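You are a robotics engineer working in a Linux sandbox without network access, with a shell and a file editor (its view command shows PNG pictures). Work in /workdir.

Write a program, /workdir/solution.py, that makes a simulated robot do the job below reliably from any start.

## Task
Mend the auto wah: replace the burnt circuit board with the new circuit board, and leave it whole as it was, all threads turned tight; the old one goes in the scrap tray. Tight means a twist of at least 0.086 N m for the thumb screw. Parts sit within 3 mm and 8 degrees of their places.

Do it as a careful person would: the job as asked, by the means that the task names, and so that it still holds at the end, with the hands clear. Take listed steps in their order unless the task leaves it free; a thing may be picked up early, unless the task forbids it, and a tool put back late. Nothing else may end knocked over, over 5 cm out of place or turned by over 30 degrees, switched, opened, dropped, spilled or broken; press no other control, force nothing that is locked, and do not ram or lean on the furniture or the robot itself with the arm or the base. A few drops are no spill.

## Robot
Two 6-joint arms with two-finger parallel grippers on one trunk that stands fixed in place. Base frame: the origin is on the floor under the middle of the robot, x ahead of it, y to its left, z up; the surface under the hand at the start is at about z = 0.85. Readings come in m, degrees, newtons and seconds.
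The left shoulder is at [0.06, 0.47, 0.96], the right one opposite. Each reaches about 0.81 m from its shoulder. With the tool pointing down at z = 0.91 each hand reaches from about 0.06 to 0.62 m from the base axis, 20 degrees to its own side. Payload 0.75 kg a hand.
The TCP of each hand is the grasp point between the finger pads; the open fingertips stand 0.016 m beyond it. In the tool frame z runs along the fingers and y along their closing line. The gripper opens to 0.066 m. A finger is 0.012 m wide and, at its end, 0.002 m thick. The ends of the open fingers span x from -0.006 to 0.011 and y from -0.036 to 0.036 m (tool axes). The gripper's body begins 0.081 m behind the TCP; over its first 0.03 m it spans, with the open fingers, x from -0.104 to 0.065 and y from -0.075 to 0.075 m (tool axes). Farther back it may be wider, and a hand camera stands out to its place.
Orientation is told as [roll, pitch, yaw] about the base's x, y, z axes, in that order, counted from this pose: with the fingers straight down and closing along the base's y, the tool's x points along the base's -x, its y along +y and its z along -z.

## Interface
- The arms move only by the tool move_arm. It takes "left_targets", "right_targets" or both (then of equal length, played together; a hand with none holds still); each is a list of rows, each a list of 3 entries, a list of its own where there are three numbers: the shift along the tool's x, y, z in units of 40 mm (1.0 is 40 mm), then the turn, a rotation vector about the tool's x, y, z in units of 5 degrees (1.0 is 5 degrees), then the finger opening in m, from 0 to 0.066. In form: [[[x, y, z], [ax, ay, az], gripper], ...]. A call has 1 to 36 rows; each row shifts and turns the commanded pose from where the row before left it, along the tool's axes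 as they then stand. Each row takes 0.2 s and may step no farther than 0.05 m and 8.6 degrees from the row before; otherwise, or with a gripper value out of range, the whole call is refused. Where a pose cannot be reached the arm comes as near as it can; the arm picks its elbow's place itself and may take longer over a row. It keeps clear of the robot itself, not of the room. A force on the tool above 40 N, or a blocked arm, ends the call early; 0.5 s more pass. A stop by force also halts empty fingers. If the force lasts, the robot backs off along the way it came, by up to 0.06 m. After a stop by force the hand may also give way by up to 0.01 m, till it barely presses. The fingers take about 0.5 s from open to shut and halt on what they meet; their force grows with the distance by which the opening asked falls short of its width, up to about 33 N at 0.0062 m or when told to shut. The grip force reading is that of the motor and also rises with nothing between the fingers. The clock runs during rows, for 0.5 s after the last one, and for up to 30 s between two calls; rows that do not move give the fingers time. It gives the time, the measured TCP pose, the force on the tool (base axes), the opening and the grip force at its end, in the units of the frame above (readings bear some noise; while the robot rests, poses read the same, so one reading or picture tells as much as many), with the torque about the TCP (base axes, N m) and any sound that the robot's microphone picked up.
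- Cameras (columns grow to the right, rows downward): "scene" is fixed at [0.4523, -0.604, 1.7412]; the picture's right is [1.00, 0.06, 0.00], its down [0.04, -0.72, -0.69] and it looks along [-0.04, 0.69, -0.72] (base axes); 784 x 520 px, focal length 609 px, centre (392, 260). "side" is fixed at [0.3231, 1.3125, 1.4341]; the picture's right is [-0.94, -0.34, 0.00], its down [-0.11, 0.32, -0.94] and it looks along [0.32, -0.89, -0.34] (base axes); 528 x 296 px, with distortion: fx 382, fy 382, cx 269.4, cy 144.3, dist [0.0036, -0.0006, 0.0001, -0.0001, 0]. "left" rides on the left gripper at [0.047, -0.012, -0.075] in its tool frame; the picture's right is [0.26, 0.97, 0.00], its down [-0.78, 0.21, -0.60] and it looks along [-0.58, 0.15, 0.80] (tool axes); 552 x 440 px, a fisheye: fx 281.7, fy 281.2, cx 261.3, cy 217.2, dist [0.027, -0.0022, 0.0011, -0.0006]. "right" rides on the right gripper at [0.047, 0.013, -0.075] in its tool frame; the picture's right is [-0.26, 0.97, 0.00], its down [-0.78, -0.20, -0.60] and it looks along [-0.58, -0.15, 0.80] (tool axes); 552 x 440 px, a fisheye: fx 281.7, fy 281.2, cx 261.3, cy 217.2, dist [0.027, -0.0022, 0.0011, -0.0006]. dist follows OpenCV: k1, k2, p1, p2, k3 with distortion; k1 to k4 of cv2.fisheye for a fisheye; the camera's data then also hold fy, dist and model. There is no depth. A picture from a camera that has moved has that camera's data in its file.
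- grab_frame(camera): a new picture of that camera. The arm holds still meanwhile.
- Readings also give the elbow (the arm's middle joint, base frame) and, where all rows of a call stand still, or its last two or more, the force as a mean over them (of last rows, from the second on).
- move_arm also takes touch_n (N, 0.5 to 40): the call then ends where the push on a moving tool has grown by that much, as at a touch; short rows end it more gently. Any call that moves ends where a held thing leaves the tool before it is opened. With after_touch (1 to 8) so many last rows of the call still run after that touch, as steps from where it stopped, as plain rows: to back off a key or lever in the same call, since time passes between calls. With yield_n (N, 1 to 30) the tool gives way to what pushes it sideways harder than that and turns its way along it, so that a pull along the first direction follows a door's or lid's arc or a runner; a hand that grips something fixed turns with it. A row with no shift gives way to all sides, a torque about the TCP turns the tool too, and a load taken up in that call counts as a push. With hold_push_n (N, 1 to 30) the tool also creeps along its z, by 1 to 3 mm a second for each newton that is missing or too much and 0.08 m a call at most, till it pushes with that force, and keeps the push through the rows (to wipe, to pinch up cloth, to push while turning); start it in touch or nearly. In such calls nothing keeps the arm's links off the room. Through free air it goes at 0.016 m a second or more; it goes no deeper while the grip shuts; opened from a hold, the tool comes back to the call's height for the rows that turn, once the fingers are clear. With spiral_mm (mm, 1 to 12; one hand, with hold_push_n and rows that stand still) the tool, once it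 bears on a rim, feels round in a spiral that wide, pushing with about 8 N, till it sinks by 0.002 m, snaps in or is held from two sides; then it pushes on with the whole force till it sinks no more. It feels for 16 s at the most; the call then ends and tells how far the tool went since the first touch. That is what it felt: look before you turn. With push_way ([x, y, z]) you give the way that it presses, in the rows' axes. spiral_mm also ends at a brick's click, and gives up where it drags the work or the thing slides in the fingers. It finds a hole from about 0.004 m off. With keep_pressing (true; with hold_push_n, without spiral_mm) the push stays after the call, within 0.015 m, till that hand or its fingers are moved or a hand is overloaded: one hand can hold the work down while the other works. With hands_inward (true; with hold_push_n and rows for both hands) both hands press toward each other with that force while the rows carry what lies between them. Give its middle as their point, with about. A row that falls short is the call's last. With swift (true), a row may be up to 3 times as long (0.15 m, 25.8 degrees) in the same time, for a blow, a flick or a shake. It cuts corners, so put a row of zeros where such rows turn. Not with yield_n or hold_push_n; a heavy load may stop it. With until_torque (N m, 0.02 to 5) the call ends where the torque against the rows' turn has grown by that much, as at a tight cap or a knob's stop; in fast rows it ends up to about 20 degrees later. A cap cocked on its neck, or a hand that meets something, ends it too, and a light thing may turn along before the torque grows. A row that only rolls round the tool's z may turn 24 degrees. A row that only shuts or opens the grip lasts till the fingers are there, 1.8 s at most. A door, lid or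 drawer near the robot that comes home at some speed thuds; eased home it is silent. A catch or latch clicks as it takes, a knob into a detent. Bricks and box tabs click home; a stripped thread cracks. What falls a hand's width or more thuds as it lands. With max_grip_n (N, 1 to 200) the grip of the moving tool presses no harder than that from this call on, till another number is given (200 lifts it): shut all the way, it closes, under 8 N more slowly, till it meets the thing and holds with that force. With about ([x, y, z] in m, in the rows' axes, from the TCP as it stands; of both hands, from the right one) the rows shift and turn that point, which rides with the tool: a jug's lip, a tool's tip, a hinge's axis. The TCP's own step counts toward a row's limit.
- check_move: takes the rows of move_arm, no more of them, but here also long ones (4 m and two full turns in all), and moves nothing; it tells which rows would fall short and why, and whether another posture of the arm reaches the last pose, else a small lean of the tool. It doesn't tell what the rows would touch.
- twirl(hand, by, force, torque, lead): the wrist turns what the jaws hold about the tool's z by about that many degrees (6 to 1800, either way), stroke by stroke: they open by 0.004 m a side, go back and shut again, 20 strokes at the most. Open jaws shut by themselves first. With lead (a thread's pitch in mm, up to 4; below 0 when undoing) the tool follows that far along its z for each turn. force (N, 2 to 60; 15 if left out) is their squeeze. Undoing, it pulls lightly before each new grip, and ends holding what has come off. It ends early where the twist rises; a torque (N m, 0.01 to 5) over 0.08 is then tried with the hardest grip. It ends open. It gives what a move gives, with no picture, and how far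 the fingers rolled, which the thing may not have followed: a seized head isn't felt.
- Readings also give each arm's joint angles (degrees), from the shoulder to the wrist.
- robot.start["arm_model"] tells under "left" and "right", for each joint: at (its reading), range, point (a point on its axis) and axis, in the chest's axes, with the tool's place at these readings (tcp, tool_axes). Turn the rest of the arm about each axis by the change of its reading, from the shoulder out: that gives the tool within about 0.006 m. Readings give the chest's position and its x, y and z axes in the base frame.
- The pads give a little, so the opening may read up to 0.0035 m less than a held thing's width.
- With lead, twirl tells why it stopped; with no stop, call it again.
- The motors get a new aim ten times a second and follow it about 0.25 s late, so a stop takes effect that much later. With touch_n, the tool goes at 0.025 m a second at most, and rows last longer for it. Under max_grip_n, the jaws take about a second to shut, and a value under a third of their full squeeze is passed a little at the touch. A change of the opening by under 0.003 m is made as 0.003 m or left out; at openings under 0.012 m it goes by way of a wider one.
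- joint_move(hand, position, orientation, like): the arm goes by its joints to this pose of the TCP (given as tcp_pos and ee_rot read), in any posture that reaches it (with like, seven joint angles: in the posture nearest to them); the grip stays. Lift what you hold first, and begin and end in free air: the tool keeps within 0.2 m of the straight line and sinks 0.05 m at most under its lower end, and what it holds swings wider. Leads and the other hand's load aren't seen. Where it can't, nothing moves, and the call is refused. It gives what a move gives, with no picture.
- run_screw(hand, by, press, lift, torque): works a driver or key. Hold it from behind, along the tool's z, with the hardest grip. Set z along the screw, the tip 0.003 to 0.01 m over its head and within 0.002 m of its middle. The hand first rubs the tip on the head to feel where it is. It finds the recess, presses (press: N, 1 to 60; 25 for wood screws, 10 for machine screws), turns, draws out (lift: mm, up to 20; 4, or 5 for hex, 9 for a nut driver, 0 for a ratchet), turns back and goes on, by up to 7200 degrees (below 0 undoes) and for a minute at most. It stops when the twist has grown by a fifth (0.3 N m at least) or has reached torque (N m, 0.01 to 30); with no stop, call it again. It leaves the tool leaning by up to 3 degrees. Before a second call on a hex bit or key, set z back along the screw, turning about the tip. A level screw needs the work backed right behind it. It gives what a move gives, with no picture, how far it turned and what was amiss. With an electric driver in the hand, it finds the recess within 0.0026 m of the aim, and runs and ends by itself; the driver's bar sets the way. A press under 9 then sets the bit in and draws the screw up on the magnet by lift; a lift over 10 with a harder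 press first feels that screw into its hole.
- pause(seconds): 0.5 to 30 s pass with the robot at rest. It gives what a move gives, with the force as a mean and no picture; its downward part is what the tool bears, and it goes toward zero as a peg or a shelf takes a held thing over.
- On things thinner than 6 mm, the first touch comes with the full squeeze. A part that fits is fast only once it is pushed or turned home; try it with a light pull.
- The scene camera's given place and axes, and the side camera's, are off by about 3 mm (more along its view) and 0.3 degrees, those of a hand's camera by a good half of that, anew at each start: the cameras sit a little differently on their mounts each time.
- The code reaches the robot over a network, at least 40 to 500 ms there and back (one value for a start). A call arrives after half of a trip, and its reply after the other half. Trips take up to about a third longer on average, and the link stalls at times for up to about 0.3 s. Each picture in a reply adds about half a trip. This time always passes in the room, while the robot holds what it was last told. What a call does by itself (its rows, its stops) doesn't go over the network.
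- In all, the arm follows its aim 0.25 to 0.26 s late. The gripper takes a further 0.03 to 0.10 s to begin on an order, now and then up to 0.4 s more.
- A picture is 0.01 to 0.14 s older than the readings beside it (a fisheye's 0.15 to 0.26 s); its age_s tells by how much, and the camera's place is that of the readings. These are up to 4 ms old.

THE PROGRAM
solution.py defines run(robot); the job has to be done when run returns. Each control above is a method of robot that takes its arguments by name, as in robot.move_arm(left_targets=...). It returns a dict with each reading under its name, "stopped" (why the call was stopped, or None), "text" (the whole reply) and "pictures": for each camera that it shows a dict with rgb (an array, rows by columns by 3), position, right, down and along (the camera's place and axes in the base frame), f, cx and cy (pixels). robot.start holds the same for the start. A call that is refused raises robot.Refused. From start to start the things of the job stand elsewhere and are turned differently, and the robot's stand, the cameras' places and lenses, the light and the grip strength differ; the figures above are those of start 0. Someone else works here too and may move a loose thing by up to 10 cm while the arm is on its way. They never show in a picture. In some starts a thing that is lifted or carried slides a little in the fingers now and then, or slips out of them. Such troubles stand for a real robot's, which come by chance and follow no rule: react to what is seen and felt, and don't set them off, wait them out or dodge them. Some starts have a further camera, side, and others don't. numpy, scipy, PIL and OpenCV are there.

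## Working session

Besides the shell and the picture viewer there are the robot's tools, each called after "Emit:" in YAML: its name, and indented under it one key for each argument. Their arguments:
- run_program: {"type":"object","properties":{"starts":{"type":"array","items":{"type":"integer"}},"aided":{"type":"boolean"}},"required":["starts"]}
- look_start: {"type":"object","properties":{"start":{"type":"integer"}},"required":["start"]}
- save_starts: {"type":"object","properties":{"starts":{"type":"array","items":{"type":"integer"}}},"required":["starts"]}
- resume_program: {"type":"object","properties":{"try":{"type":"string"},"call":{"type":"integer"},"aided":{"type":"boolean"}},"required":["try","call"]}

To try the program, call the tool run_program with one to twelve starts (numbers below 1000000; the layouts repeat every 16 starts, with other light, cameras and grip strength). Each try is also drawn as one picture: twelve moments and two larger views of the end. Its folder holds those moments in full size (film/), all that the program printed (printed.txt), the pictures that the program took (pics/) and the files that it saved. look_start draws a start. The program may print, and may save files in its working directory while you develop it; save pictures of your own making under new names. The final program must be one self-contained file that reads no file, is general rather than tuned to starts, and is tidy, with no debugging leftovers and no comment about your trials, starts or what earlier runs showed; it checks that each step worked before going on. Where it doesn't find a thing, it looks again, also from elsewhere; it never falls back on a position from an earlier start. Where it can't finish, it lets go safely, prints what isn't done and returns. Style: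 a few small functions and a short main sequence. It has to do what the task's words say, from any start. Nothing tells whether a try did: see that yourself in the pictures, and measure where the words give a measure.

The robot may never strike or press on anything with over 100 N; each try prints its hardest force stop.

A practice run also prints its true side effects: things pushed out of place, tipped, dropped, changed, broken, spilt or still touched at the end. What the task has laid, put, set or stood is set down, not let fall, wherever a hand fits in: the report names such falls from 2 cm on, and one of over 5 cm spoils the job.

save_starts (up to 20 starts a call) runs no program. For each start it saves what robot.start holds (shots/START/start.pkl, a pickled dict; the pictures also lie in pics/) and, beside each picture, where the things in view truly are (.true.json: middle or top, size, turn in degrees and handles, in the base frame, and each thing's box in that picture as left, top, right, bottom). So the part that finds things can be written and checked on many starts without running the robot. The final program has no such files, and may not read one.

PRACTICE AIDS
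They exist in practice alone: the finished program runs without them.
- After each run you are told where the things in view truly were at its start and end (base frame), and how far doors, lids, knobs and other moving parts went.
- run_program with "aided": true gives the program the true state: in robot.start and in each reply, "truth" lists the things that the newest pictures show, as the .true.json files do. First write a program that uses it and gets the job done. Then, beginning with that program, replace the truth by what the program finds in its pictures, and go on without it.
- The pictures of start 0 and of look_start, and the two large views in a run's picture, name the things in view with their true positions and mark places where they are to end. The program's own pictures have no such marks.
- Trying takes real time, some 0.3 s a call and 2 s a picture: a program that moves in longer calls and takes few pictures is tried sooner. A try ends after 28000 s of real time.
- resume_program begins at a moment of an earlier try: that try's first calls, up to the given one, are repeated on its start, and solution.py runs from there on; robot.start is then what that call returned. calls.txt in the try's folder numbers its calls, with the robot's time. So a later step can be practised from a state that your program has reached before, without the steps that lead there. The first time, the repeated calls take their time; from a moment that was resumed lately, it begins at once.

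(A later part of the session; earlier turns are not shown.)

```bash
cd /workdir && ls && wc -l src/* && cat mk.sh mkfinal.sh
```

```text
__pycache__
dev
mk.sh
mkfinal.sh
pics
runs
shots
solution.py
src
src_old1
src_old2
src_old3
src_old4
src_old5
src_old6
src_old7
start0
  250 src/a_core.py
  166 src/b_track.py
   87 src/c_things.py
  228 src/d_hand.py
  191 src/e_bench.py
  198 src/f_moves.py
   89 src/g_job.py
  103 src/z_dev.py
 1312 total
#!/bin/bash
# mk.sh [python line to append]
cd /workdir; cat src/[a-y]_*.py src/z_dev.py > solution.py; for l in "$@"; do echo "$l" >> solution.py; done; python3 -m py_compile solution.py
#!/bin/bash
cd /workdir; cat src/[a-y]_*.py | grep -v '# DEV$' > solution.py; python3 -m py_compile solution.py
```

```bash
cd /workdir && cat src/f_moves.py
```

```text
# ---------------------------------------------------------------- picking and placing

# Where to aim, off a seat's middle and in thirds of its leeway, one time after another until a thing goes in.
OFFSETS = [(0, 0), (0, 0), (1, 0), (-1, 0), (0, 1), (0, -1), (1, 1), (-1, -1), (1, -1), (-1, 1), (2, 0), (-2, 0)]


def drawn_back(tool):
    """The pose from which the camera sees at travel height what it would see from tool."""
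    return tool @ pose((0, 0, (TRAVEL - tool[2, 3]) / tool[2, 2]))


def visit(bench, hand, thing, tool):
    """Fly over a thing, as for a pose of the tool, and look at it; if it isn't there, search for it."""
    bench.use(hand)
    hand.error = hand.anchor
    hand.fly(drawn_back(tool))
    spreads = bench.context(thing)
    if thing.root() is not bench.case:
        spreads[thing.root()] = spreads[thing.root()] + LYING
    if not bench.look(hand, spreads, search=40):
        missing = thing if any(other.seen for other in spreads) else thing.root()
        bench.find(missing, missing.world(), 0.13, hand)
        raise Trouble(f"the {missing.name} was not where it had been")


def hover(bench, hand, goal, thing):
    """Steer to goal(), which each picture of a thing makes more exact; tells whether that was seen."""
    for _ in range(3):
        hand.settle(goal())
        seen = bench.look(hand, bench.context(thing)) or bench.look(hand, bench.context(thing), search=10)
        if not seen or hand.is_at(goal(), 2.5 * MM):
            break
    return seen


def pick(bench, hand, thing, grip):
    def goal(height=0):
        return raised(thing.world() @ grip, height)

    hand.opening = thing.grip.opening
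    hand.shift(goal(35 * MM))
    seen = hover(bench, hand, lambda: goal(22 * MM), thing)
    if not (seen and hand.glide(goal(12 * MM)) and bench.look(hand, bench.context(thing))):
        raise Trouble(f"the {thing.name} has shifted")
    if not hand.glide(goal(), 3 * TOUCH):
        raise Trouble(f"the fingers don't get down to the {thing.name}")
    hand.grip(thing)
    thing.pass_to(hand)
    hand.shift(raised(hand.tool, 14 * MM), 3 * MM)
    hand.rise()


def pass_gate(bench, hand, seat, goal, gate, offset):
    """Take the held thing down past a height at which it can get caught; tells whether the way was free."""
    hand.glide(goal(gate + 11 * MM, offset))
    bench.look(hand, bench.context(seat.on))
    hand.glide(goal(gate + 2 * MM, offset))
    return hand.glide(goal(gate - 3.5 * MM, offset), TOUCH)


def insert(bench, hand, thing, seat, goal):
    """Lower the held thing until it is seen to sit; where it gets caught, lift it and aim a little aside."""
    for offset in np.array(OFFSETS) * seat.leeway / 3:
        hand.rise()
        hover(bench, hand, lambda: goal(seat.gates[0] + 22 * MM), seat.on)
        if not thing.seen:
            raise Trouble(f"the {thing.name} has slipped in the fingers")
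        if all(pass_gate(bench, hand, seat, goal, gate, offset) for gate in seat.gates):
            hand.touch_down()
            bench.look(hand, bench.context(seat.on))
            debug_print("   DOWN at", (-hand.miss(goal()) / U).round(1), seat.fits(thing))  # DEV
            if seat.fits(thing, seat.slide):
                return
        debug_print("   CAUGHT", thing.name, offset / MM, (-hand.miss(goal()) / U).round(1))  # DEV
        debug_truth(bench, thing)  # DEV
    raise Trouble(f"the {thing.name} doesn't go home")


def put(bench, hand, thing, seat, frame):
    """Set the held thing on a seat or on the mat, and see where it lies afterwards."""
    def goal(height=0, offset=(0, 0)):
        return pose((*offset, height)) @ (frame if seat is None else seat.on.world() @ frame) @ inv(thing.frame)

    hand.fly(goal())
    bench.look(hand, {})
    if seat:
        insert(bench, hand, thing, seat, goal)
    else:
        hand.settle(goal(22 * MM), 3 * MM)
        hand.glide(goal(8 * MM))
        hand.touch_down()
        debug_print("   DOWN at", (-hand.miss(goal()) / U).round(1))  # DEV
    hand.release(thing.grip.opening)
    thing.on, thing.frame = seat and seat.on, frame
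    hand.shift(raised(hand.tool, 25 * MM), 5 * MM)
    hand.opening = WIDE
    hand.shift(raised(hand.tool, 10 * MM))
    if not bench.look(hand, {**bench.context(thing), thing: seat.doubt if seat else LYING}, search=16):
        bench.find(thing, thing.world(), 0.13, hand)
    if seat and seat.fits(thing):
        thing.on, thing.frame = seat.on, frame
    debug_truth(bench, thing)  # DEV


def move(bench, thing, seat=None):
    """Take a thing one stage on its way to a seat, or to the mat; tells whether it got through that stage."""
    hand, grip, seat, frame = bench.plan(thing, seat)
    elsewhere = seat and seat.on.root() is not thing.root()
    if elsewhere:                           # the empty hand goes there first, to learn how its readings are off
        visit(bench, hand, seat.on, seat.on.world() @ frame @ grip)
        hover(bench, hand, lambda: raised(seat.on.world() @ frame @ grip, seat.gates[0] + 15 * MM), seat.on)
    error, planned = hand.error, thing.world()
    visit(bench, hand, thing, planned @ grip)
    if (abs(step_to(thing.world(), planned)) > spread(15, 15, 8, 8)).any():
        return False
    pick(bench, hand, thing, grip)
    if elsewhere:
        hand.error = error
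    put(bench, hand, thing, seat, frame)
    return True


def bring(bench, thing, seat):
    return seat.holds(thing) or (move(bench, thing, seat) and seat.holds(thing))


def let_go(bench):
    """After a mishap: set down what a hand still holds, or else note where it fell and free the fingers."""
    for hand in bench.hands:
        thing = bench.load(hand)
        if hand.opening and not thing:
            continue
        hand.wait()
        if thing and not hand.opening and abs(hand.gap - thing.grip.width) < 3 * MM:
            put(bench, hand, thing, *bench.place_for(hand, thing))
            continue
        if thing:
            thing.on, thing.frame = None, flat(*thing.world()[:2, 3], TABLE + thing.base, yaw_of(thing.world()))
        hand.release(min(hand.gap + 8 * MM, WIDE))
        hand.rise()
        if thing:
            bench.find(thing, thing.frame, 0.13, hand)


# ---------------------------------------------------------------- the thumb screws

def head_grip(screw, yaw, height=0):
    return upright(carry(screw.world(), (0, 0, 3.5 * MM + TIP + height)), yaw)


def go_to_screw(bench, screw):
    """Bring the nearer hand over a screw, with its fingers a little wider than the head."""
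    hand = min(bench.hands, key=lambda h: norm(h.arm(head_grip(screw, 0))))
    visit(bench, hand, screw, head_grip(screw, 0))
    hand.opening = screw.grip.opening
    if not hover(bench, hand, lambda: head_grip(screw, 0, 14 * MM), screw):
        raise Trouble("a thumb screw has shifted")
    return hand


def take_head(bench, hand, screw, roll):
    """Wind the wrist back to this angle and grip the head; tells how high that stands over its seat."""
    hand.wind(roll)
    if not hover(bench, hand, lambda: head_grip(screw, heading(hand.tool), 11 * MM), screw):
        raise Trouble("a thumb screw has shifted")
    hand.glide(head_grip(screw, heading(hand.tool)))
    hand.grip(screw)
    return screw.frame[2, 3] - SCREW_SEATS[0][2, 3]


def undo(bench, screw):
    """Turn a screw back until it has risen out of its thread."""
    hand, heights = go_to_screw(bench, screw), []
    while len(heights) < 14:
        heights.append(take_head(bench, hand, screw, -ROLL))
        hand.send(hand.rolls(hand.aim, ROLL))
        debug_reply(hand, "turned %.1f" % (heights[-1] / MM))  # DEV
        hand.release(screw.grip.opening)
        if len(heights) >= 8 and min(heights[-4:]) > THREAD / 2:
            return True
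    raise Trouble("a thumb screw doesn't come loose")


def tighten(bench, screw):
    """Turn a screw in until its head is down and, twice running, it withstands more twist than is asked for."""
    hand, refusals = go_to_screw(bench, screw), 0
    for twist in [0.15] * 13 + [0.11] * 5:  # fingers that slip on the head before the first still reach the second
        height = take_head(bench, hand, screw, ROLL)
        hand.send(hand.rolls(raised(hand.aim, -1.5 * MM), -ROLL, 9.5 * DEG), until_torque=twist)
        debug_reply(hand, "turned %.1f by %.0f" % (height / MM, (ROLL - hand.rolled(hand.tool)) / DEG))  # DEV
        refusals = refusals + 1 if height < THREAD / 2 and hand.rolled(hand.tool) > ROLL - 30 * DEG else 0
        hand.release(screw.grip.opening)
        if refusals == 2:
            debug_truth(bench, screw)  # DEV
            return True
    raise Trouble("a thumb screw doesn't get tight")
```

```bash
cd /workdir && cat src/g_job.py
```

```text
# ---------------------------------------------------------------- the job

def survey(bench):
    """Find the pedal, the new board and the tray, and show the pedal to each hand that can work at it."""
    bench.find(bench.case, flat(0.38, 0.05, 0), 0.25)
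    for thing in (bench.new, bench.tray):
        bench.find(thing, flat(0.38, bench.case.frame[1, 3] - 0.15, 0), 0.25)
    afar = bench.case.frame[:3, 3]
    view, doubt = upright(afar, 0), spread(15, 0, 0, 0.5)
    for hand in sorted(bench.hands, key=lambda h: norm(h.arm(view))):
        if np.isfinite(hand.strain(bench.case.frame @ bench.plate.grip.tools)).any():
            bench.use(hand)
            hand.fly(view)
            if not bench.look(hand, {bench.plate: FIXED, bench.case: doubt}, search=50):
                raise Trouble("the pedal was not recognised from close by")
            doubt = FIXED
    for thing in (bench.new, bench.tray):   # from afar they seemed off by as much as the pedal did
        thing.frame = pose(bench.case.frame[:3, 3] - afar) @ thing.frame
    return True


def open_pedal(bench):
    if not move(bench, bench.plate):
        return False
    bench.old.on, bench.old.frame = bench.case, BOARD_SEAT
    bench.battery.on, bench.battery.frame = bench.old, BATTERY_SEAT
    return True


def steps(bench):
    """What to do, in order; each function tells whether it saw its step done."""
    in_tray = Seat(bench.tray, [flat(0, 0, TRAY_FLOOR, yaw * DEG) for yaw in (0, 15, -15, 90, -90, 180, 165, -165)],
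                   [12], leeway=18)
    on_pins = Seat(bench.case, [BOARD_SEAT], [24, 8])
    in_pocket = Seat(bench.new, [BATTERY_SEAT], [6.5])
    on_case = Seat(bench.case, [np.eye(4)], [4.5])
    in_holes = [Seat(bench.plate, [raised(seat, THREAD)], [8], leeway=3.5, doubt=IN_HOLE) for seat in SCREW_SEATS]
    first, second = bench.screws
    return [
        ("find the things", survey),
        ("undo the first screw", undo, first),
        ("put the first screw in the rack", bring, first, first.home),
        ("undo the second screw", undo, second),
        ("put the second screw in the rack", bring, second, second.home),
        ("take off the back plate", open_pedal),
        ("take out the battery", move, bench.battery),
        ("take out the burnt board", move, bench.old, in_tray),
        ("fit the new board", bring, bench.new, on_pins),
        ("put the battery back", bring, bench.battery, in_pocket),
        ("put the back plate on", bring, bench.plate, on_case),
        ("put the first screw back", bring, first, in_holes[0]),
        ("put the second screw back", bring, second, in_holes[1]),
        ("tighten the first screw", tighten, first),
        ("tighten the second screw", tighten, second),
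        ("put the burnt board in the scrap tray", bring, bench.old, in_tray),
    ]


def attempt(bench, step, *things, tries=8):
    """Try a step until it is done, each time with empty hands."""
    for _ in range(tries):
        try:
            let_go(bench)
            if step(bench, *things):
                return True
        except (Trouble, bench.robot.Refused) as trouble:
            print(f"Setback: {trouble}.")
            debug_trouble(bench, trouble)  # DEV
    return False


def withdraw(bench):
    bench.use(None)
    return True


def run(robot):
    robot = Proxy(robot)  # DEV
    bench = Bench(robot)
    to_do = steps(bench)
    debug_resume(bench, to_do)  # DEV
    while to_do and attempt(bench, *to_do[0][1:]):
        to_do.pop(0)
        if debug_step(bench, to_do): break  # DEV
    attempt(bench, withdraw)
    print("Not done: " + ", ".join(step[0] for step in to_do) + "." if to_do else "The auto wah is mended.")
    debug_truth(bench)  # DEV
```

```bash
cd /workdir && cat src/a_core.py src/b_track.py
```

```text
"""Replace the burnt circuit board of the auto wah."""
import cv2
import numpy as np
from scipy.spatial.transform import Rotation

MM = 0.001
DEG = np.pi / 180
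TIP = 0.016                                  # fingertips beyond the TCP
WIDE = 0.066                                 # fingers fully open
POINT_DOWN = np.diag([-1.0, 1.0, -1.0])


class Trouble(Exception):
    """A step could not be done."""


# ---------------------------------------------------------------- poses (4 x 4 matrices)

def pose(place=(0, 0, 0), turn=np.eye(3)):
    matrix = np.eye(4)
    matrix[:3, :3], matrix[:3, 3] = turn, place
    return matrix


def spin(vector):
    return cv2.Rodrigues(np.asarray(vector, float))[0]


def flat(x, y, z, yaw=0.0):
    return pose((x, y, z), spin((0, 0, yaw)))


def yaw_of(frame):
    return np.arctan2(frame[1, 0], frame[0, 0])


def wrap(angle):
    return (angle + np.pi) % (2 * np.pi) - np.pi


def unit(vectors):
    return vectors / (np.linalg.norm(vectors, axis=-1, keepdims=True) + 1e-12)


def carry(frame, points):
    return np.asarray(points) @ frame[:3, :3].T + frame[:3, 3]


def nudged(frame, step):
    """The frame shifted by step[:3] and turned about its own origin by step[3:], in outer axes."""
    return pose(frame[:3, 3] + step[:3], spin(step[3:]) @ frame[:3, :3])


def step_to(goal, frame):
    """The step that nudges frame onto goal."""
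    turn = Rotation.from_matrix(goal[:3, :3] @ frame[:3, :3].T).as_rotvec()
    return np.r_[goal[:3, 3] - frame[:3, 3], turn]


def line(start, end, pace):
    """Poses on the straight way from start to end, a row apart."""
    step = step_to(end, start)
    count = int(max(norm(step[:3]) / pace, norm(step[3:]) / (8 * DEG))) + 1
    return [nudged(start, step * (k + 1) / count) for k in range(count)]


def raised(frame, height):
    return pose(frame[:3, 3] + (0, 0, height), frame[:3, :3])


inv = np.linalg.inv
norm = np.linalg.norm


# ---------------------------------------------------------------- cameras

class Picture:
    """One picture with its lens model."""

    def __init__(self, data):
        self.rgb = cv2.GaussianBlur(data["rgb"].astype(np.float32), (0, 0), 0.7)
        self.focal = np.array([data["f"], data.get("fy", data["f"])])
        self.centre = np.array([data["cx"], data["cy"]])
        self.fisheye = data["dist"] if data.get("model") == "fisheye" else None
        u, _, v = np.linalg.svd(np.array([data["right"], data["down"], data["along"]]).T)
        self.frame = pose(data["position"], u @ v)
        self.hidden = np.zeros(self.rgb.shape[:2], bool)

    def pixels(self, points):
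        """Pixels of points given in the camera's axes."""
        if self.fisheye is None:
            return self.centre + self.focal * points[..., :2] / np.maximum(points[..., 2:], 1e-3)
        radius = np.hypot(points[..., 0], points[..., 1]) + 1e-12
        angle = np.arctan2(radius, points[..., 2])
        bent = angle * np.polyval([*self.fisheye[::-1], 1], np.minimum(angle, 1.4) ** 2)
        return self.centre + self.focal * points[..., :2] * (bent / radius)[..., None]

    def shows(self, uv):
        height, width = self.hidden.shape
        inside = ((uv > 3) & (uv < (width - 4, height - 4))).all(-1)
        if self.fisheye is not None:
            inside &= norm(uv - self.centre, axis=-1) < 1.04 * self.focal[0]
        at = np.clip(np.rint(uv), 0, (width - 1, height - 1)).astype(int)
        return inside & ~self.hidden[at[..., 1], at[..., 0]]

    def sample(self, uv):
        """Colours at a 2-D array of pixels."""
        uv = uv.astype(np.float32)
        return cv2.remap(self.rgb, uv[..., 0], uv[..., 1], cv2.INTER_LINEAR, borderMode=cv2.BORDER_REPLICATE)


# How much a colour looks like each kind of surface.
LIKENESS = {
    "dark": lambda c: -c.max(-1),
    "hole": lambda c: -c.mean(-1),
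    "finger": lambda c: -np.minimum(c.max(-1), 150),
    "green": lambda c: 1.5 * (c[..., 1] - c[..., 0]),
    "yellow": lambda c: c[..., 0] - c[..., 2],
    "grey": lambda c: c[..., 2] - c[..., 0],
    "blue": lambda c: 2 * (c[..., 2] - c[..., 1]),
    "navy": lambda c: 2 * (c[..., 2] - c[..., 1]) - 0.3 * c[..., 0],
    "red": lambda c: c[..., 0] - c[..., 1],
}


def contrast(kind, inner, outer):
    """How clear an edge is. The kind "any" takes every change of colour, unless the inner side is the yellower."""
    if kind == "any":
        return norm(inner - outer, axis=-1) - np.maximum(contrast("yellow", inner, outer), 0)
    return LIKENESS[kind](inner) - LIKENESS[kind](outer)


def find_edges(picture, kind, uv, normals, reach):
    """Offsets along the outward normals of the best edges, and their contrast."""
    along = np.arange(-reach - 1.5, reach + 1.6, 0.5)
    colours = picture.sample(uv[:, None] + along[:, None] * normals[:, None])
    along = along[2:-2]
    rise = contrast(kind, colours[:, :-4], colours[:, 4:])
    best = 1 + np.argmax((rise * np.exp(-0.35 * (along / reach) ** 2))[:, 1:-1], axis=1)
    before, peak, after = (rise[np.arange(len(uv)), best + k] for k in (-1, 0, 1))
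    between = 0.5 * (before - after) / np.minimum(before - 2 * peak + after, -1e-6)
    return along[best] + 0.5 * np.clip(between, -1, 1), peak


def robust_fit(misses, x, scale, rounds=4):
    """Gauss-Newton on pixel misses with a Cauchy loss; x is in units of its own prior spread."""
    for _ in range(rounds):
        miss = misses(x)
        slope = np.array([(misses(x + 1e-3 * e) - miss) / 1e-3 for e in np.eye(len(x))]).T
        weight = 1 / (1 + (miss / scale) ** 2) / max(scale, 1.0) ** 2
        x = x - np.linalg.solve(slope.T @ (slope * weight[:, None]) + np.eye(len(x)), slope.T @ (weight * miss) + x)
    return x


# ---------------------------------------------------------------- shapes

def box(x0, x1, y0, y1, z0, z1):
    return np.array([(x, y, z) for x in (x0, x1) for y in (y0, y1) for z in {z0, z1}]) * MM


def drum(x, y, z0, z1, radius, sides=28):
    angles = np.arange(sides) * 2 * np.pi / sides
    return np.array([(x + radius * np.cos(a), y + radius * np.sin(a), z) for a in angles for z in {z0, z1}]) * MM


def outline(body, eye, spacing=3 * MM, trim=2 * MM):
    """Points on the outline of a convex body seen from eye, and the outline's direction there."""
    rays = body - eye
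    axis = unit(rays.mean(0))
    across = unit(np.cross(axis, (0.3, 0.9, 0.1)))
    seen = np.c_[rays @ across, rays @ np.cross(axis, across)] / np.maximum(rays @ axis, 1e-3)[:, None]
    ring = body[cv2.convexHull((seen * 1000).astype(np.float32), returnPoints=False).ravel()]
    points, ways = [], []
    for a, b in zip(ring, np.roll(ring, -1, 0)):
        length = norm(b - a)
        count = int((length - 2 * trim) / spacing) + 1
        parts = np.linspace(trim / length, 1 - trim / length, count) if count > 1 else [0.5]
        points += [a + (b - a) * part for part in parts]
        ways += [(b - a) / length] * len(parts)
    return np.array(points), np.array(ways)


def behind(points, eye, solid):
    """Which points the bounding box of a solid hides from eye."""
    rays = points - eye + 1e-12
    ends = np.array([(solid.min(0) + 0.3 * MM - eye) / rays, (solid.max(0) - 0.3 * MM - eye) / rays])
    enter, leave = ends.min(0).max(1), ends.max(0).min(1)
    return (enter < leave) & (enter < 0.995) & (leave > 0)


def finger_rim(gap, side):
    """The corners of a finger's outline, in the tool frame."""
    corners = np.array([(15.8, 17.1, -20), (8.4, 1.7, 16), (8.4, 0.1, 16), (-1.2, 0.1, 16), (-17.8, 4.8, -30)]) * MM
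    return (corners + (0, gap / 2, 0)) * (1, side, 1)


def finger_mask(picture, mount, gap):
    mask = np.zeros(picture.hidden.shape, np.uint8)
    roots = np.array([(22, 30, -50), (22, 6, -50), (-28, 7, -58), (-28, 30, -58)]) * MM
    for side in (-1, 1):
        blade, hub = ((part + (0, gap / 2, 0)) * (1, side, 1) for part in (roots, box(0, 25.5, 3, 32, -70, -36)))
        for body in (np.vstack([finger_rim(gap, side), blade]), hub):
            points = np.linspace(body[:, None], body[None], 7).reshape(-1, 3)
            uv = picture.pixels(carry(inv(mount), points))
            cv2.fillConvexPoly(mask, cv2.convexHull(np.rint(uv).astype(np.int32)), 1)
    return cv2.dilate(mask, np.ones((9, 9), np.uint8)) > 0


def image_normals(picture, to_camera, points, ways):
    uv = picture.pixels(carry(to_camera, points))
    along = unit(picture.pixels(carry(to_camera, points + 0.1 * MM * ways)) - uv)
    return uv, np.c_[along[:, 1], -along[:, 0]]


def best_shift(picture, groups, span):
    """The shift in pixels that lays outline points, given as (kind, uv, normals), on the clearest edges."""
    steps = np.arange(-span, span + 1, 2.0)
    shifts = np.stack(np.meshgrid(steps, steps), -1).reshape(-1, 2)
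    score = -2e-4 * norm(shifts, axis=1) ** 2
    for kind, uv, normals in groups:
        at = uv + shifts[:, None]
        rise = contrast(kind, picture.sample(at - 2.5 * normals), picture.sample(at + 2.5 * normals))
        score += (np.clip(rise / 60, -0.5, 1) * picture.shows(at)).sum(1) * (0.3 if kind == "any" else 1)
    return shifts[np.argmax(score)]


def calibrate_mount(picture, mount, gap):
    """The camera's true place on the hand, from the outline of the open fingers; and how well it fits."""
    points, ways = [], []
    for side in (-1, 1):
        rim = finger_rim(gap, side)
        for k, first, last, count in ((0, 0.25, 0.95, 12), (2, 0.15, 0.85, 8), (3, 0.04, 0.8, 14)):
            points += list(rim[k] + np.linspace(first, last, count)[:, None] * (rim[k + 1] - rim[k]))
            ways += [-side * unit(rim[k + 1] - rim[k])] * count
    points, ways = np.array(points), np.array(ways)
    doubt = np.array([3 * MM] * 3 + [0.2 * DEG] * 3)
    x = np.zeros(6)
    uv, normals = image_normals(picture, inv(mount), points, ways)
    near_tip = points[:, 2] > 4 * MM
    shift = best_shift(picture, [("finger", uv[near_tip], normals[near_tip])], 24)
    for reach in (8, 5, 3, 2):
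        uv, normals = image_normals(picture, inv(nudged(mount, x * doubt)), points, ways)
        offsets, strength = find_edges(picture, "finger", uv + shift, normals, reach)
        found, shift = uv + shift + offsets[:, None] * normals, 0

        def misses(x):
            at = picture.pixels(carry(inv(nudged(mount, x * doubt)), points))
            return ((at - found) * normals).sum(1) * (strength > 15)
        x = robust_fit(misses, x, max(0.6, reach / 4))
    return nudged(mount, x * doubt), np.mean((abs(misses(x)) < 1) & (strength > 15))


# ---------------------------------------------------------------- finding and tracking things by their outlines

def spread(xy, z, tilt, yaw):
    """How unsure a pose is, from mm and degrees."""
    return np.array([xy * MM, xy * MM, z * MM, tilt * DEG, tilt * DEG, yaw * DEG])


FIXED = spread(0, 0, 0, 0)
OVERHEAD = np.array([0, 0, 9.0])            # an eye far over a thing
SEEN = 0.6                                  # share of its outline by which a thing is recognised


class Thing:
    """A rigid thing: convex parts as (kind of surface, corners), the solids that hide others, and its pose."""

    def __init__(self, name, parts, solids, size, base=0.0, grip=None):
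        self.name, self.parts, self.solids, self.grip = name, parts, solids, grip
        self.size = np.array(size) * MM     # of the room that it takes up
        self.base = base                    # height of its frame over what it lies on
        self.on, self.frame = None, None    # the thing or hand that carries it, if any, and its pose there
        self.passed = None                  # that pose as it was when the thing came there
        self.match = 0.0                    # share of its outline that the last picture confirmed
        self.enough = SEEN                  # and the share that counts as seen
        self.home = None                    # a seat where it is kept meanwhile, if not on the mat
        self.flanks = []                    # further parts, which show only while it sits in no other thing
        self.twin = None                    # another thing that looks much like it
        self.turns_show = True              # its outline tells how it is turned
        self.reversible = True              # it looks the same when turned half round

    def world(self, trial=()):
        """Its pose in the base frame; trial may hold other poses for it and for its carriers."""
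        frame = trial[self] if self in trial else self.frame
        return frame if self.on is None else self.on.world(trial) @ frame

    @property
    def seen(self):
        return self.match > self.enough

    def root(self):
        return self.on.root() if isinstance(self.on, Thing) else self

    def pass_to(self, carrier):
        self.on, self.frame = carrier, self.world() if carrier is None else inv(carrier.world()) @ self.world()
        self.passed = self.frame


def likely_poses(picture, camera, thing, near, span, count=4, grain=2 * MM, rim=50):
    """Level poses at near's height and within span of it where a top view shows the thing's outline best."""
    steps = np.arange(-int(span / grain) - rim, int(span / grain) + rim + 1) * grain
    grid = np.stack(np.meshgrid(steps, steps, [0.0], indexing="ij"), -1)[:, :, 0] + near[:3, 3]
    inner = len(steps) - 2 * rim
    yaws = np.arange(48) * np.pi / 24
    scores = np.zeros((len(yaws), inner, inner), np.float32)
    for kind, body in thing.parts:
        if np.ptp(body[:, :2], axis=0).min() < 12 * MM:
            continue
        uv = picture.pixels(carry(inv(camera), grid + (0, 0, body[:, 2].max())))
        view, seen = picture.sample(uv), picture.shows(uv).astype(np.uint8)
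        seen = cv2.erode(seen, np.ones((5, 5), np.uint8))
        rises = []
        for angle in yaws[::2]:
            dx, dy = 1.5 * np.cos(angle), 1.5 * np.sin(angle)
            sides = [cv2.warpAffine(view, np.array([[1, 0, k * dy], [0, 1, k * dx]]), seen.shape) for k in (1, -1)]
            rises.append((np.clip(contrast(kind, *sides) / 40, -0.5, 1) * seen * (0.4 if kind == "any" else 1)))
        points, ways = outline(body, OVERHEAD, spacing=6 * MM)
        outward = np.arctan2(ways[:, 1], ways[:, 0]) + np.pi / 2
        for score, yaw in zip(scores, yaws):
            cells = np.rint(carry(flat(0, 0, 0, yaw), points)[:, :2] / grain).astype(int) + rim
            for (i, j), way in zip(cells, np.rint((outward + yaw) / yaws[2]).astype(int)):
                score += rises[way % len(rises)][i:i + inner, j:j + inner]
    for _ in range(count):
        k, i, j = np.unravel_index(np.argmax(scores), scores.shape)
        yield flat(*grid[i + rim, j + rim], yaws[k])
        scores[np.arange(k - 4, k + 5) % len(yaws), max(i - 8, 0):i + 9, max(j - 8, 0):j + 9] = 0


def visible_outline(picture, camera, thing, frames):
    """Per part: kind, outline points in the thing's axes, their pixels and outward normals."""
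    to_camera = inv(camera) @ frames[thing]
    eye = inv(to_camera)[:3, 3]
    for kind, body in thing.parts + ([] if isinstance(thing.on, Thing) else thing.flanks):
        if carry(to_camera, body)[:, 2].min() < 0.01:
            continue
        points, ways = outline(body, eye)
        uv, normals = image_normals(picture, to_camera, points, ways)
        seen = picture.shows(uv)
        for other, frame in frames.items():
            into = inv(frame) @ frames[thing]
            for solid in other.solids:
                if solid is not body:
                    seen &= ~behind(carry(into, points), carry(into, eye), solid)
        if seen.any():
            yield kind, points[seen], uv[seen], normals[seen]


def track(picture, holder, mount, spreads, others=(), search=0, least=10):
    """Fit the poses of the camera's holder and of things to a picture; spreads tell how unsure each is.

    Each thing is first sought, with what it carries, within search pixels. Returns the poses and sets each
    thing's match, for which at least so many points of its outline have to be in view."""
    things = [thing for thing in spreads if thing is not holder]
    scale = np.concatenate([*spreads.values(), [0.4]])
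    for k, thing in enumerate(spreads):
        scale[6 * k + 3:6 * k + 6] *= thing is holder or thing.turns_show
    free = scale > 0

    def state(x):
        steps = np.zeros(len(scale))
        steps[free] = x * scale[free]
        trial = {t: t.frame @ nudged(np.eye(4), steps[6 * k:6 * k + 6]) for k, t in enumerate(spreads)}
        return trial, holder.world(trial) @ mount, steps[-1]

    def misses(x):
        trial, camera, bloom = state(x)
        to_camera = {thing: inv(camera) @ thing.world(trial) for thing in things}
        parts = []
        for thing, points, found, normals, kind, clear in edges:
            miss = ((picture.pixels(carry(to_camera[thing], points)) - found) * normals).sum(1)
            parts.append((miss - bloom * (kind in ("dark", "red"))) * clear)
        return np.concatenate([*parts, [0.0]])

    x = np.zeros(free.sum())
    for reach in (7, 5, 3, 2, 2):
        trial, camera, _ = state(x)
        frames = {thing: thing.world(trial) for thing in (*things, *others)}
        groups = [(thing, *group) for thing in things for group in visible_outline(picture, camera, thing, frames)]
        shifts = {root: best_shift(picture, [(k, uv, n) for t, k, _, uv, n in groups if t.root() is root], search)
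                  for root in {thing.root() for thing in things}}
        search, edges = 0, []
        for thing, kind, points, uv, normals in groups:
            uv = uv + shifts[thing.root()]
            offsets, strength = find_edges(picture, kind, uv, normals, min(reach, 4 if kind == "any" else 7))
            clear = strength > (12 if kind == "any" else 16)
            edges.append((thing, points, uv + offsets[:, None] * normals, normals, kind, clear))
        x = robust_fit(misses, x, max(0.6, reach / 4), rounds=3)
    close = np.split(abs(misses(x)) < 1, np.cumsum([len(edge[1]) for edge in edges]))
    for thing in things:
        own = [(c, *edge[4:]) for c, edge in zip(close, edges) if edge[0] is thing]
        sought = sum(clear.sum() + (~clear).sum() * (0.5 if kind == "any" else 1) for _, kind, clear in own)
        thing.match = sum((c & clear).sum() for c, _, clear in own) / max(sought, least)
    debug_fit(picture, edges, close)  # DEV
    return state(x)[0]


def search_for(picture, camera, thing, near, span, others, heights=(0,)):
    """Look for a thing round near, lying flat or askew at some heights; sets its pose if it is recognised."""
    holder = Thing("camera", [], [], ())
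    holder.frame = pose(camera[:3, 3])
    before, thing.on, fits = (thing.on, thing.frame), None, [(0, near)]
    least = 0.6 * sum(len(outline(body, OVERHEAD)[0]) for _, body in thing.parts + thing.flanks)
    sway = FIXED if picture.fisheye is None else spread(0, 4, 1, 0)
    for height in heights:
        spreads = {holder: sway, thing: spread(4, 8, 12, 5) if height else spread(4, 0, 0, 5)}
        for thing.frame in likely_poses(picture, camera, thing, raised(near, height), span):
            frame = track(picture, holder, pose(turn=camera[:3, :3]), spreads, others, least=least)[thing]
            if thing.twin not in others or norm(step_to(frame, thing.twin.world())[:3]) > 30 * MM:
                fits.append((thing.match, frame))
    debug_print("   search", thing.name, [(round(float(m), 2), f[:3, 3].round(3).tolist(), round(yaw_of(f) / DEG)) for m, f in fits[1:]])  # DEV
    good = 0.85 * max(match for match, _ in fits)
    thing.match, frame = next(fit for fit in fits if fit[0] >= good)
    if thing.reversible and frame[:2, 0] @ near[:2, 0] < 0:
        frame = frame @ flat(0, 0, 0, np.pi)
    thing.on, thing.frame = (None, frame) if thing.match > SEEN else before
    return thing.match > SEEN
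```

```bash
cd /workdir && cat src/c_things.py src/d_hand.py
```

```text
# ---------------------------------------------------------------- the things, in mm and in their own axes
# Seen from above, each has its long side along y; the case's and plate's origin is the middle of the rim.

TABLE = 0.85
RIM = TABLE + 58 * MM
MAT = np.array([(-120, -305), (160, 330)]) * MM             # corners of the work mat, from the cradle
BOARD_SEAT = flat(0, 0, -24 * MM)                           # in the case
BATTERY_SEAT = flat(0, -16 * MM, 1.6 * MM)                  # on a board
SCREW_SEATS = [flat(0, y * MM, 3 * MM) for y in (51, -51)]  # on the plate
THREAD = 4 * MM                                             # a screw that is undone rests this much higher
RACK_PLACE = flat(-75 * MM, 0, -41.5 * MM)                  # from the case
RACK_SEATS = [flat(0, y * MM, -1 * MM) for y in (22, -22)]
TRAY_FLOOR = 4 * MM


class Grip:
    """The ways to hold a thing: poses of the tool in its axes, each with a cost."""

    def __init__(self, width, opening, tips, yaws):
        self.width, self.opening = width * MM, opening * MM
        tools, costs = [], []
        for tip, tip_cost in tips.items():
            for yaw, yaw_cost in yaws.items():
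                for lean in np.array([0, 4, -4, 8, -8, 12, -12, 16, -17, 20, 25]) * DEG:
                    place = flat(*np.array(tip) * MM + (0, 0, 4 * MM * abs(np.sin(lean))), yaw * DEG)
                    tools.append(place @ pose(turn=spin((0, -lean, 0)) @ POINT_DOWN) @ pose((-2 * MM, 0, -TIP)))
                    costs.append(tip_cost + yaw_cost + (lean / (13 * DEG)) ** 2)
        self.tools, self.costs = np.array(tools), np.array(costs)


def make_case():
    walls = [box(*sorted((44 * k, 47 * k)), -59.5, 59.5, -50, 0) for k in (1, -1)]
    walls += [box(-47, 47, *sorted((56.6 * k, 59.5 * k)), -50, 0) for k in (1, -1)]
    parts = [("hole", box(-44, 44, -56.6, 56.6, 0, 0))] + [("grey", drum(0, y, 0, 0, 5, sides=16)) for y in (51, -51)]
    return Thing("case", parts, walls, (180, 170))


def make_plate():
    handle, sheet = box(-31.7, 31.7, -17.8, 17.8, 3, 11), box(-48, 48, -60.5, 60.5, -1, 3)
    grip = Grip(35.3, 50, {(0, 0, 5): 0, (-8, 0, 5): 0.1}, {0: 0, 180: 0.5})
    parts = [("dark", handle), ("any", box(-47, 47, -59.5, 59.5, 3, 3))]
    parts += [("hole", drum(0, y, 3, 3, 2.65, sides=12)) for y in (51, -51)]
    return Thing("back plate", parts, [handle, sheet], (94, 119), 3 * MM, grip)


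def make_screw():
    head = drum(0, 0, 1.3, 9.2, 7.8)
    screw = Thing("thumb screw", [("dark", head)], [head], (16, 16), 0, Grip(14.5, 26, {(0, 0, 3.5): 0}, {0: 0}))
    screw.enough, screw.turns_show = 0.3, False
    return screw


def make_rack():
    return Thing("screw rack", [("hole", drum(0, y, 0, 0, 2.4, sides=14)) for y in (22, -22)], [], ())


def make_lid():
    """The closed pedal as it looks from afar."""
    lid = make_plate()
    lid.name = "pedal"
    lid.parts[2:] = [("dark", carry(seat, make_screw().solids[0])) for seat in SCREW_SEATS]
    return lid


def make_board(name, knob_kind):
    sheet, knob = box(-33, 33, -45, 45, 0, 1.6), drum(0, 25.2, 1.6, 18, 9.15)
    bars = [box(*sorted((a * x, a * 27.3)), *sorted((b * y - 16, b * 16.3 - 16)), 1.6, 8.1)
            for a in (1, -1) for b in (1, -1) for x, y in ((17, 13.9), (24.9, 5.9))]
    parts = [("green", box(-33, 33, -45, 45, 1.6, 1.6)), (knob_kind, drum(0, 25.2, 18, 18, 9.15))]
    grip = Grip(18.4, 32, {(0, 25.2, 5.5): 0}, {90: 0, 75: 0.1, 105: 0.1, 60: 0.5, 120: 0.5})
    board = Thing(name, parts + [("dark", bar) for bar in bars], [sheet, knob, *bars], (66, 90), 0, grip)
    board.enough, board.reversible = 0.5, False
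    return board


def make_battery():
    top, body = box(-24.4, 20.1, -12.9, 12.9, 17, 17), box(-23.6, 20.1, -12.9, 12.9, 1, 17)
    grip = Grip(25.4, 35, {(0, 0, 5): 0}, {0: 0, 180: 0.5})
    battery = Thing("battery", [("blue", top)], [body], (56, 56), 0, grip)
    battery.flanks = [("navy", body)]
    return battery


def make_tray():
    return Thing("scrap tray", [("red", box(-57.5, 57.5, -75, 75, 0, 28))], [], (115, 150))


# ---------------------------------------------------------------- the hands

PLAY = np.array([0.20, 0.68, 0.40, 0.21, 0.19, 0.20]) * DEG     # how far each joint trails its aim
COARSE = np.array([0.3, 0, 0.4, 0, 0, 0]) * DEG                 # smaller turns of these are left to the wrist
FOCUS = pose((0, 0, 20 * MM))                                   # the point of the tool that is steered
WRIST = 0.2                                                     # behind the TCP
REACH = 0.598                                                   # from shoulder to wrist
ROLL = 165 * DEG                                                # of the last joint, either way
TRAVEL = RIM + 66 * MM                                          # TCP height at which a held thing clears all others
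TOUCH = 4.5 * MM                                                # a hand that trails by this much more is held up


def upright(place, yaw):
    return flat(*place, yaw) @ pose(turn=POINT_DOWN)


def heading(tool):
    _, _, z, w = Rotation.from_matrix(tool[:3, :3] @ POINT_DOWN).as_quat()
    return 2 * np.arctan2(z, w)


def azimuth(vectors):
    return np.arctan2(vectors[..., 1], vectors[..., 0])


class Hand:
    """One arm. It takes true poses; error is what its readings are off by, sag what they trail the aim by."""

    def __init__(self, robot, side):
        self.robot, self.side = robot, side
        self.model = robot.start["arm_model"][side]
        self.shoulder = np.add(self.model["point"][1], robot.start["chest position"])
        self.error, self.bias = np.zeros(6), np.zeros(6)
        self.anchor = self.error            # the error as last seen at the pedal
        self.note(robot.start)
        self.aim, self.opening = upright(nudged(self.read, self.sag(self.read))[:3, 3].round(4), 0), WIDE
        self.mount_fit = -1
        self.calibrate(Picture(robot.start["pictures"][side]))
        self.rest = upright(self.shoulder * (1, 0.9, 1) + (0.24, 0, 0.11), 0)

    def note(self, reply):
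        self.reply = reply
        turn = Rotation.from_euler("xyz", reply[self.side + "_ee_rot"], degrees=True).as_matrix()
        self.read = pose(reply[self.side + "_tcp_pos"], turn @ POINT_DOWN)
        self.gap = reply[self.side + "_finger_gap"]
        self.joints = np.array(reply[self.side + "_joint angles"]) * DEG

    def calibrate(self, picture):
        mount, fit = calibrate_mount(picture, inv(self.read) @ picture.frame, self.gap)
        debug_print("   mount", self.side, mount[:3, 3], fit)  # DEV
        if fit > self.mount_fit:
            self.mount, self.mount_fit = mount, fit

    @property
    def tool(self):
        return nudged(self.read, self.error)

    frame = tool

    def world(self, trial=()):
        return trial[self] if self in trial else self.tool

    def jacobian(self, offset=np.zeros(3)):
        frame, axes, points = np.eye(4), [], []
        for axis, point, at, angle in zip(self.model["axis"], self.model["point"], self.model["at"], self.joints):
            if any(axis):
                axes.append(frame[:3, :3] @ axis)
                points.append(carry(frame, point))
                frame = frame @ pose(point, spin(np.multiply(axis, angle - at * DEG))) @ pose(np.negative(point))
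        return np.c_[np.cross(axes, carry(frame, self.model["tcp"]) + offset - np.array(points)), axes].T

    def arm(self, tools):
        """From the shoulder to the wrist, for poses of the tool."""
        return tools[..., :3, 3] - self.error[:3] - WRIST * tools[..., :3, 2] @ spin(self.error[3:]) - self.shoulder

    def sag(self, tool):
        """The arm's weight bends it the more the farther it reaches; bias is the part that was learnt."""
        x, y, _ = tool[:3, 3] - self.shoulder
        return self.bias + (0, 0, 20 * MM * (x * x + y * y), 2.2 * DEG * y, -2.2 * DEG * x, 0)

    def rolled(self, tool):
        """The angle of the last joint for a pose of the tool."""
        return wrap(heading(tool) - self.error[5] - azimuth(self.arm(tool)))

    def strain(self, tools):
        """How awkward it is to work at these level poses and just over them; infinite where it can't be done."""
        arm = self.arm(tools)
        stretch = norm(arm + (0, 0, 35 * MM), axis=-1)
        roll = wrap(azimuth(tools[..., :3, 1]) - np.pi / 2 - self.error[5] - azimuth(arm))
        possible = (stretch < REACH) & (stretch > 0.34) & (abs(roll) < ROLL)
        return np.where(possible, 2 * np.maximum(1 - (REACH - stretch) / (30 * MM), 0) ** 2, np.inf)

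    def reachable(self, goal):
        """The goal, leant outward as far as the arm's length needs."""
        for _ in range(4):
            arm = self.arm(goal)
            lean = np.cross(goal[:3, 2], unit(arm)) * max(norm(arm) - REACH, 0) / WRIST
            goal = nudged(goal @ FOCUS, np.r_[0, 0, 0, lean]) @ inv(FOCUS)
        return goal

    def miss(self, goal):
        return step_to(goal @ FOCUS, self.tool @ FOCUS)

    def is_at(self, goal, margin):
        miss = self.miss(self.reachable(goal))
        return max(norm(miss[:2]), abs(miss[2]) / 3, norm(miss[3:]) * 0.08) < margin

    def send(self, aims, **options):
        """Move through these aims, which the robot keeps on a grid of 0.1 mm; a number sets the fingers."""
        for first in range(0, len(aims), 36):
            rows, last, opening = [], self.aim, self.opening
            for aim in aims[first:first + 36]:
                if np.isscalar(aim):
                    aim, opening = last, aim
                aim, axes = pose(aim[:3, 3].round(4), aim[:3, :3]), last[:3, :3]
                step, last = step_to(aim, last), aim
                rows.append([list(step[:3] @ axes / 0.04), list(step[3:] @ axes / (5 * DEG)), opening])
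            self.note(self.robot.move_arm(**{self.side + "_targets": rows}, **options))
            self.aim, self.opening = last, opening
            debug_reply(self, "send")  # DEV
            if self.reply["stopped"]:
                self.aim = pose(self.read[:3, 3].round(4), self.read[:3, :3])
                if "until_torque" not in options or "torque" not in self.reply["stopped"]:
                    raise Trouble(f"the {self.side} hand was stopped: {self.reply['stopped']}")
                return

    def shift(self, goal, pace=15 * MM):
        """Move straight to a pose, leading each joint by its play, and learn the bias from the outcome."""
        goal, before, slope = self.reachable(goal), self.read, self.jacobian()
        weighed = self.jacobian(self.tool[:3, 2] * FOCUS[2, 3]) / spread(0.2, 0.6, 1, 0.2)[:, None]
        wanted = self.miss(goal) / spread(0.2, 0.6, 1, 0.2)
        used = abs(np.linalg.solve(weighed, wanted)) >= COARSE
        turns = np.linalg.lstsq(weighed * used, wanted, rcond=None)[0]
        lead = PLAY * np.sign(turns) * (abs(turns) > 0.06 * DEG)
        step = step_to(goal, self.tool) if used.all() or max(abs(turns)) > 5 * DEG else slope @ turns
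        self.send(line(self.aim, nudged(before, step + slope @ lead + self.sag(goal)), pace))
        limit = spread(4, 6, 1.2, 1.2)
        short = (step - step_to(self.read, before)).clip(-limit, limit)
        self.bias = (self.bias + short * (0.25 + 0.5 * abs(short) / limit)).clip(-1.5 * limit, 1.5 * limit)
        debug_miss(self, goal, before, turns, slope, False)  # DEV

    def settle(self, goal, margin=2 * MM):
        for _ in range(3):
            if not self.is_at(goal, margin):
                self.shift(goal)

    def glide(self, goal, slack=18 * MM):
        """Sink to a pose by small shifts, since joints that keep turning one way have no play.

        Tells whether the hand got there without falling behind its aim by more than slack."""
        limit = self.read[2, 3] - self.aim[2, 3] + slack
        trace = []  # DEV
        while (miss := self.miss(goal))[2] < -0.8 * MM and self.read[2, 3] - self.aim[2, 3] < limit:
            trace.append((miss, self.read[2, 3] - self.aim[2, 3] - limit + slack))  # DEV
            aside = miss[:2] / max(norm(miss[:2]) / MM, 1) * (norm(miss[:2]) > 0.3 * MM)
            turn = np.clip(miss[5], -0.4 * DEG, 0.4 * DEG) * (abs(miss[5]) > 0.3 * DEG)
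            self.send([nudged(self.aim, np.r_[aside, max(miss[2], -slack / 2, -3 * MM), 0, 0, turn])])
            limit += max(aside @ unit(self.arm(goal)[:2]), 0) / 2   # reaching out lifts a shoulder that sticks
        debug_glide(self, trace + [(miss, self.read[2, 3] - self.aim[2, 3] - limit + slack)], slack)  # DEV
        return miss[2] >= -0.8 * MM

    def touch_down(self):
        self.glide(raised(self.tool, -20 * MM), 1.2 * TOUCH)

    def rise(self):
        """Straight up out of the work, then on to the travel height."""
        for height in (25 * MM, 1):
            room = TRAVEL - self.tool[2, 3]
            if room > 4 * MM:
                self.shift(raised(self.tool, min(height, room)), 8 * MM)

    def fly(self, goal):
        """Go to a pose over the goal at travel height or above, by a way that the wrist's roll allows."""
        self.rise()
        self.opening = WIDE if self.opening else 0
        goal = self.reachable(raised(goal, max(TRAVEL - goal[2, 3], 0)))
        ends = []
        for tool in (nudged(self.aim, self.error - self.sag(self.aim)), goal):
            yaw = azimuth(self.arm(tool)) + self.rolled(tool) + self.error[5]
            tilt = Rotation.from_matrix(spin((0, 0, -yaw)) @ tool[:3, :3] @ POINT_DOWN).as_rotvec()
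            ends.append(np.r_[carry(tool, (0, 0, -WRIST))[:2], tool[2, 3], yaw, tilt])
        way = ends[1] - ends[0]
        count = int(max(norm(way[:3]) / (25 * MM), (abs(way[3]) + norm(way[4:])) / (7 * DEG))) + 2
        aims = [self.aim]
        for x, y, z, yaw, *tilt in np.linspace(*ends, count + 1)[1:]:
            turn = spin((0, 0, yaw)) @ spin(tilt) @ POINT_DOWN
            tool = self.reachable(pose((x + WRIST * turn[0, 2], y + WRIST * turn[1, 2], z), turn))
            aims += line(aims[-1], nudged(tool, self.sag(tool) - self.error), 45 * MM)
        self.send(aims[1:])

    def park(self):
        if not self.is_at(self.rest, 20 * MM):
            self.fly(self.rest)

    def grip(self, thing):
        self.send([0, 0])
        debug_reply(self, "gripped")  # DEV
        if abs(self.gap - thing.grip.width) > 2 * MM:
            raise Trouble(f"the grip on the {thing.name} failed")

    def release(self, opening):
        """Take the load off the joints and open the fingers."""
        self.send(line(self.aim, nudged(self.read, self.sag(self.read)), 10 * MM) + [opening, opening])

    def rolls(self, aim, angle, pace=23 * DEG):
        """Aims that turn the last joint to an angle."""
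        turn = self.rolled(self.tool) - angle
        count = int(abs(turn) / pace) + 1
        return [aim @ flat(0, 0, 0, turn * (k + 1) / count) for k in range(count)]

    def wind(self, angle):
        """Hop up, turn the last joint to an angle there, and begin to sink again."""
        hop = line(self.aim, raised(self.aim, 18 * MM), 10 * MM)
        turns = self.rolls(hop[-1], angle)
        self.send(hop + turns + [raised(turns[-1], -8 * MM)])

    def wait(self):
        self.note(self.robot.pause(seconds=0.5))

    def picture(self):
        self.wait()
        picture = Picture(self.robot.grab_frame(camera=self.side)["pictures"][self.side])
        if self.mount_fit < 0.85 and self.gap > WIDE - MM:
            self.calibrate(picture)
        picture.hidden = finger_mask(picture, self.mount, self.gap)
        return picture
```

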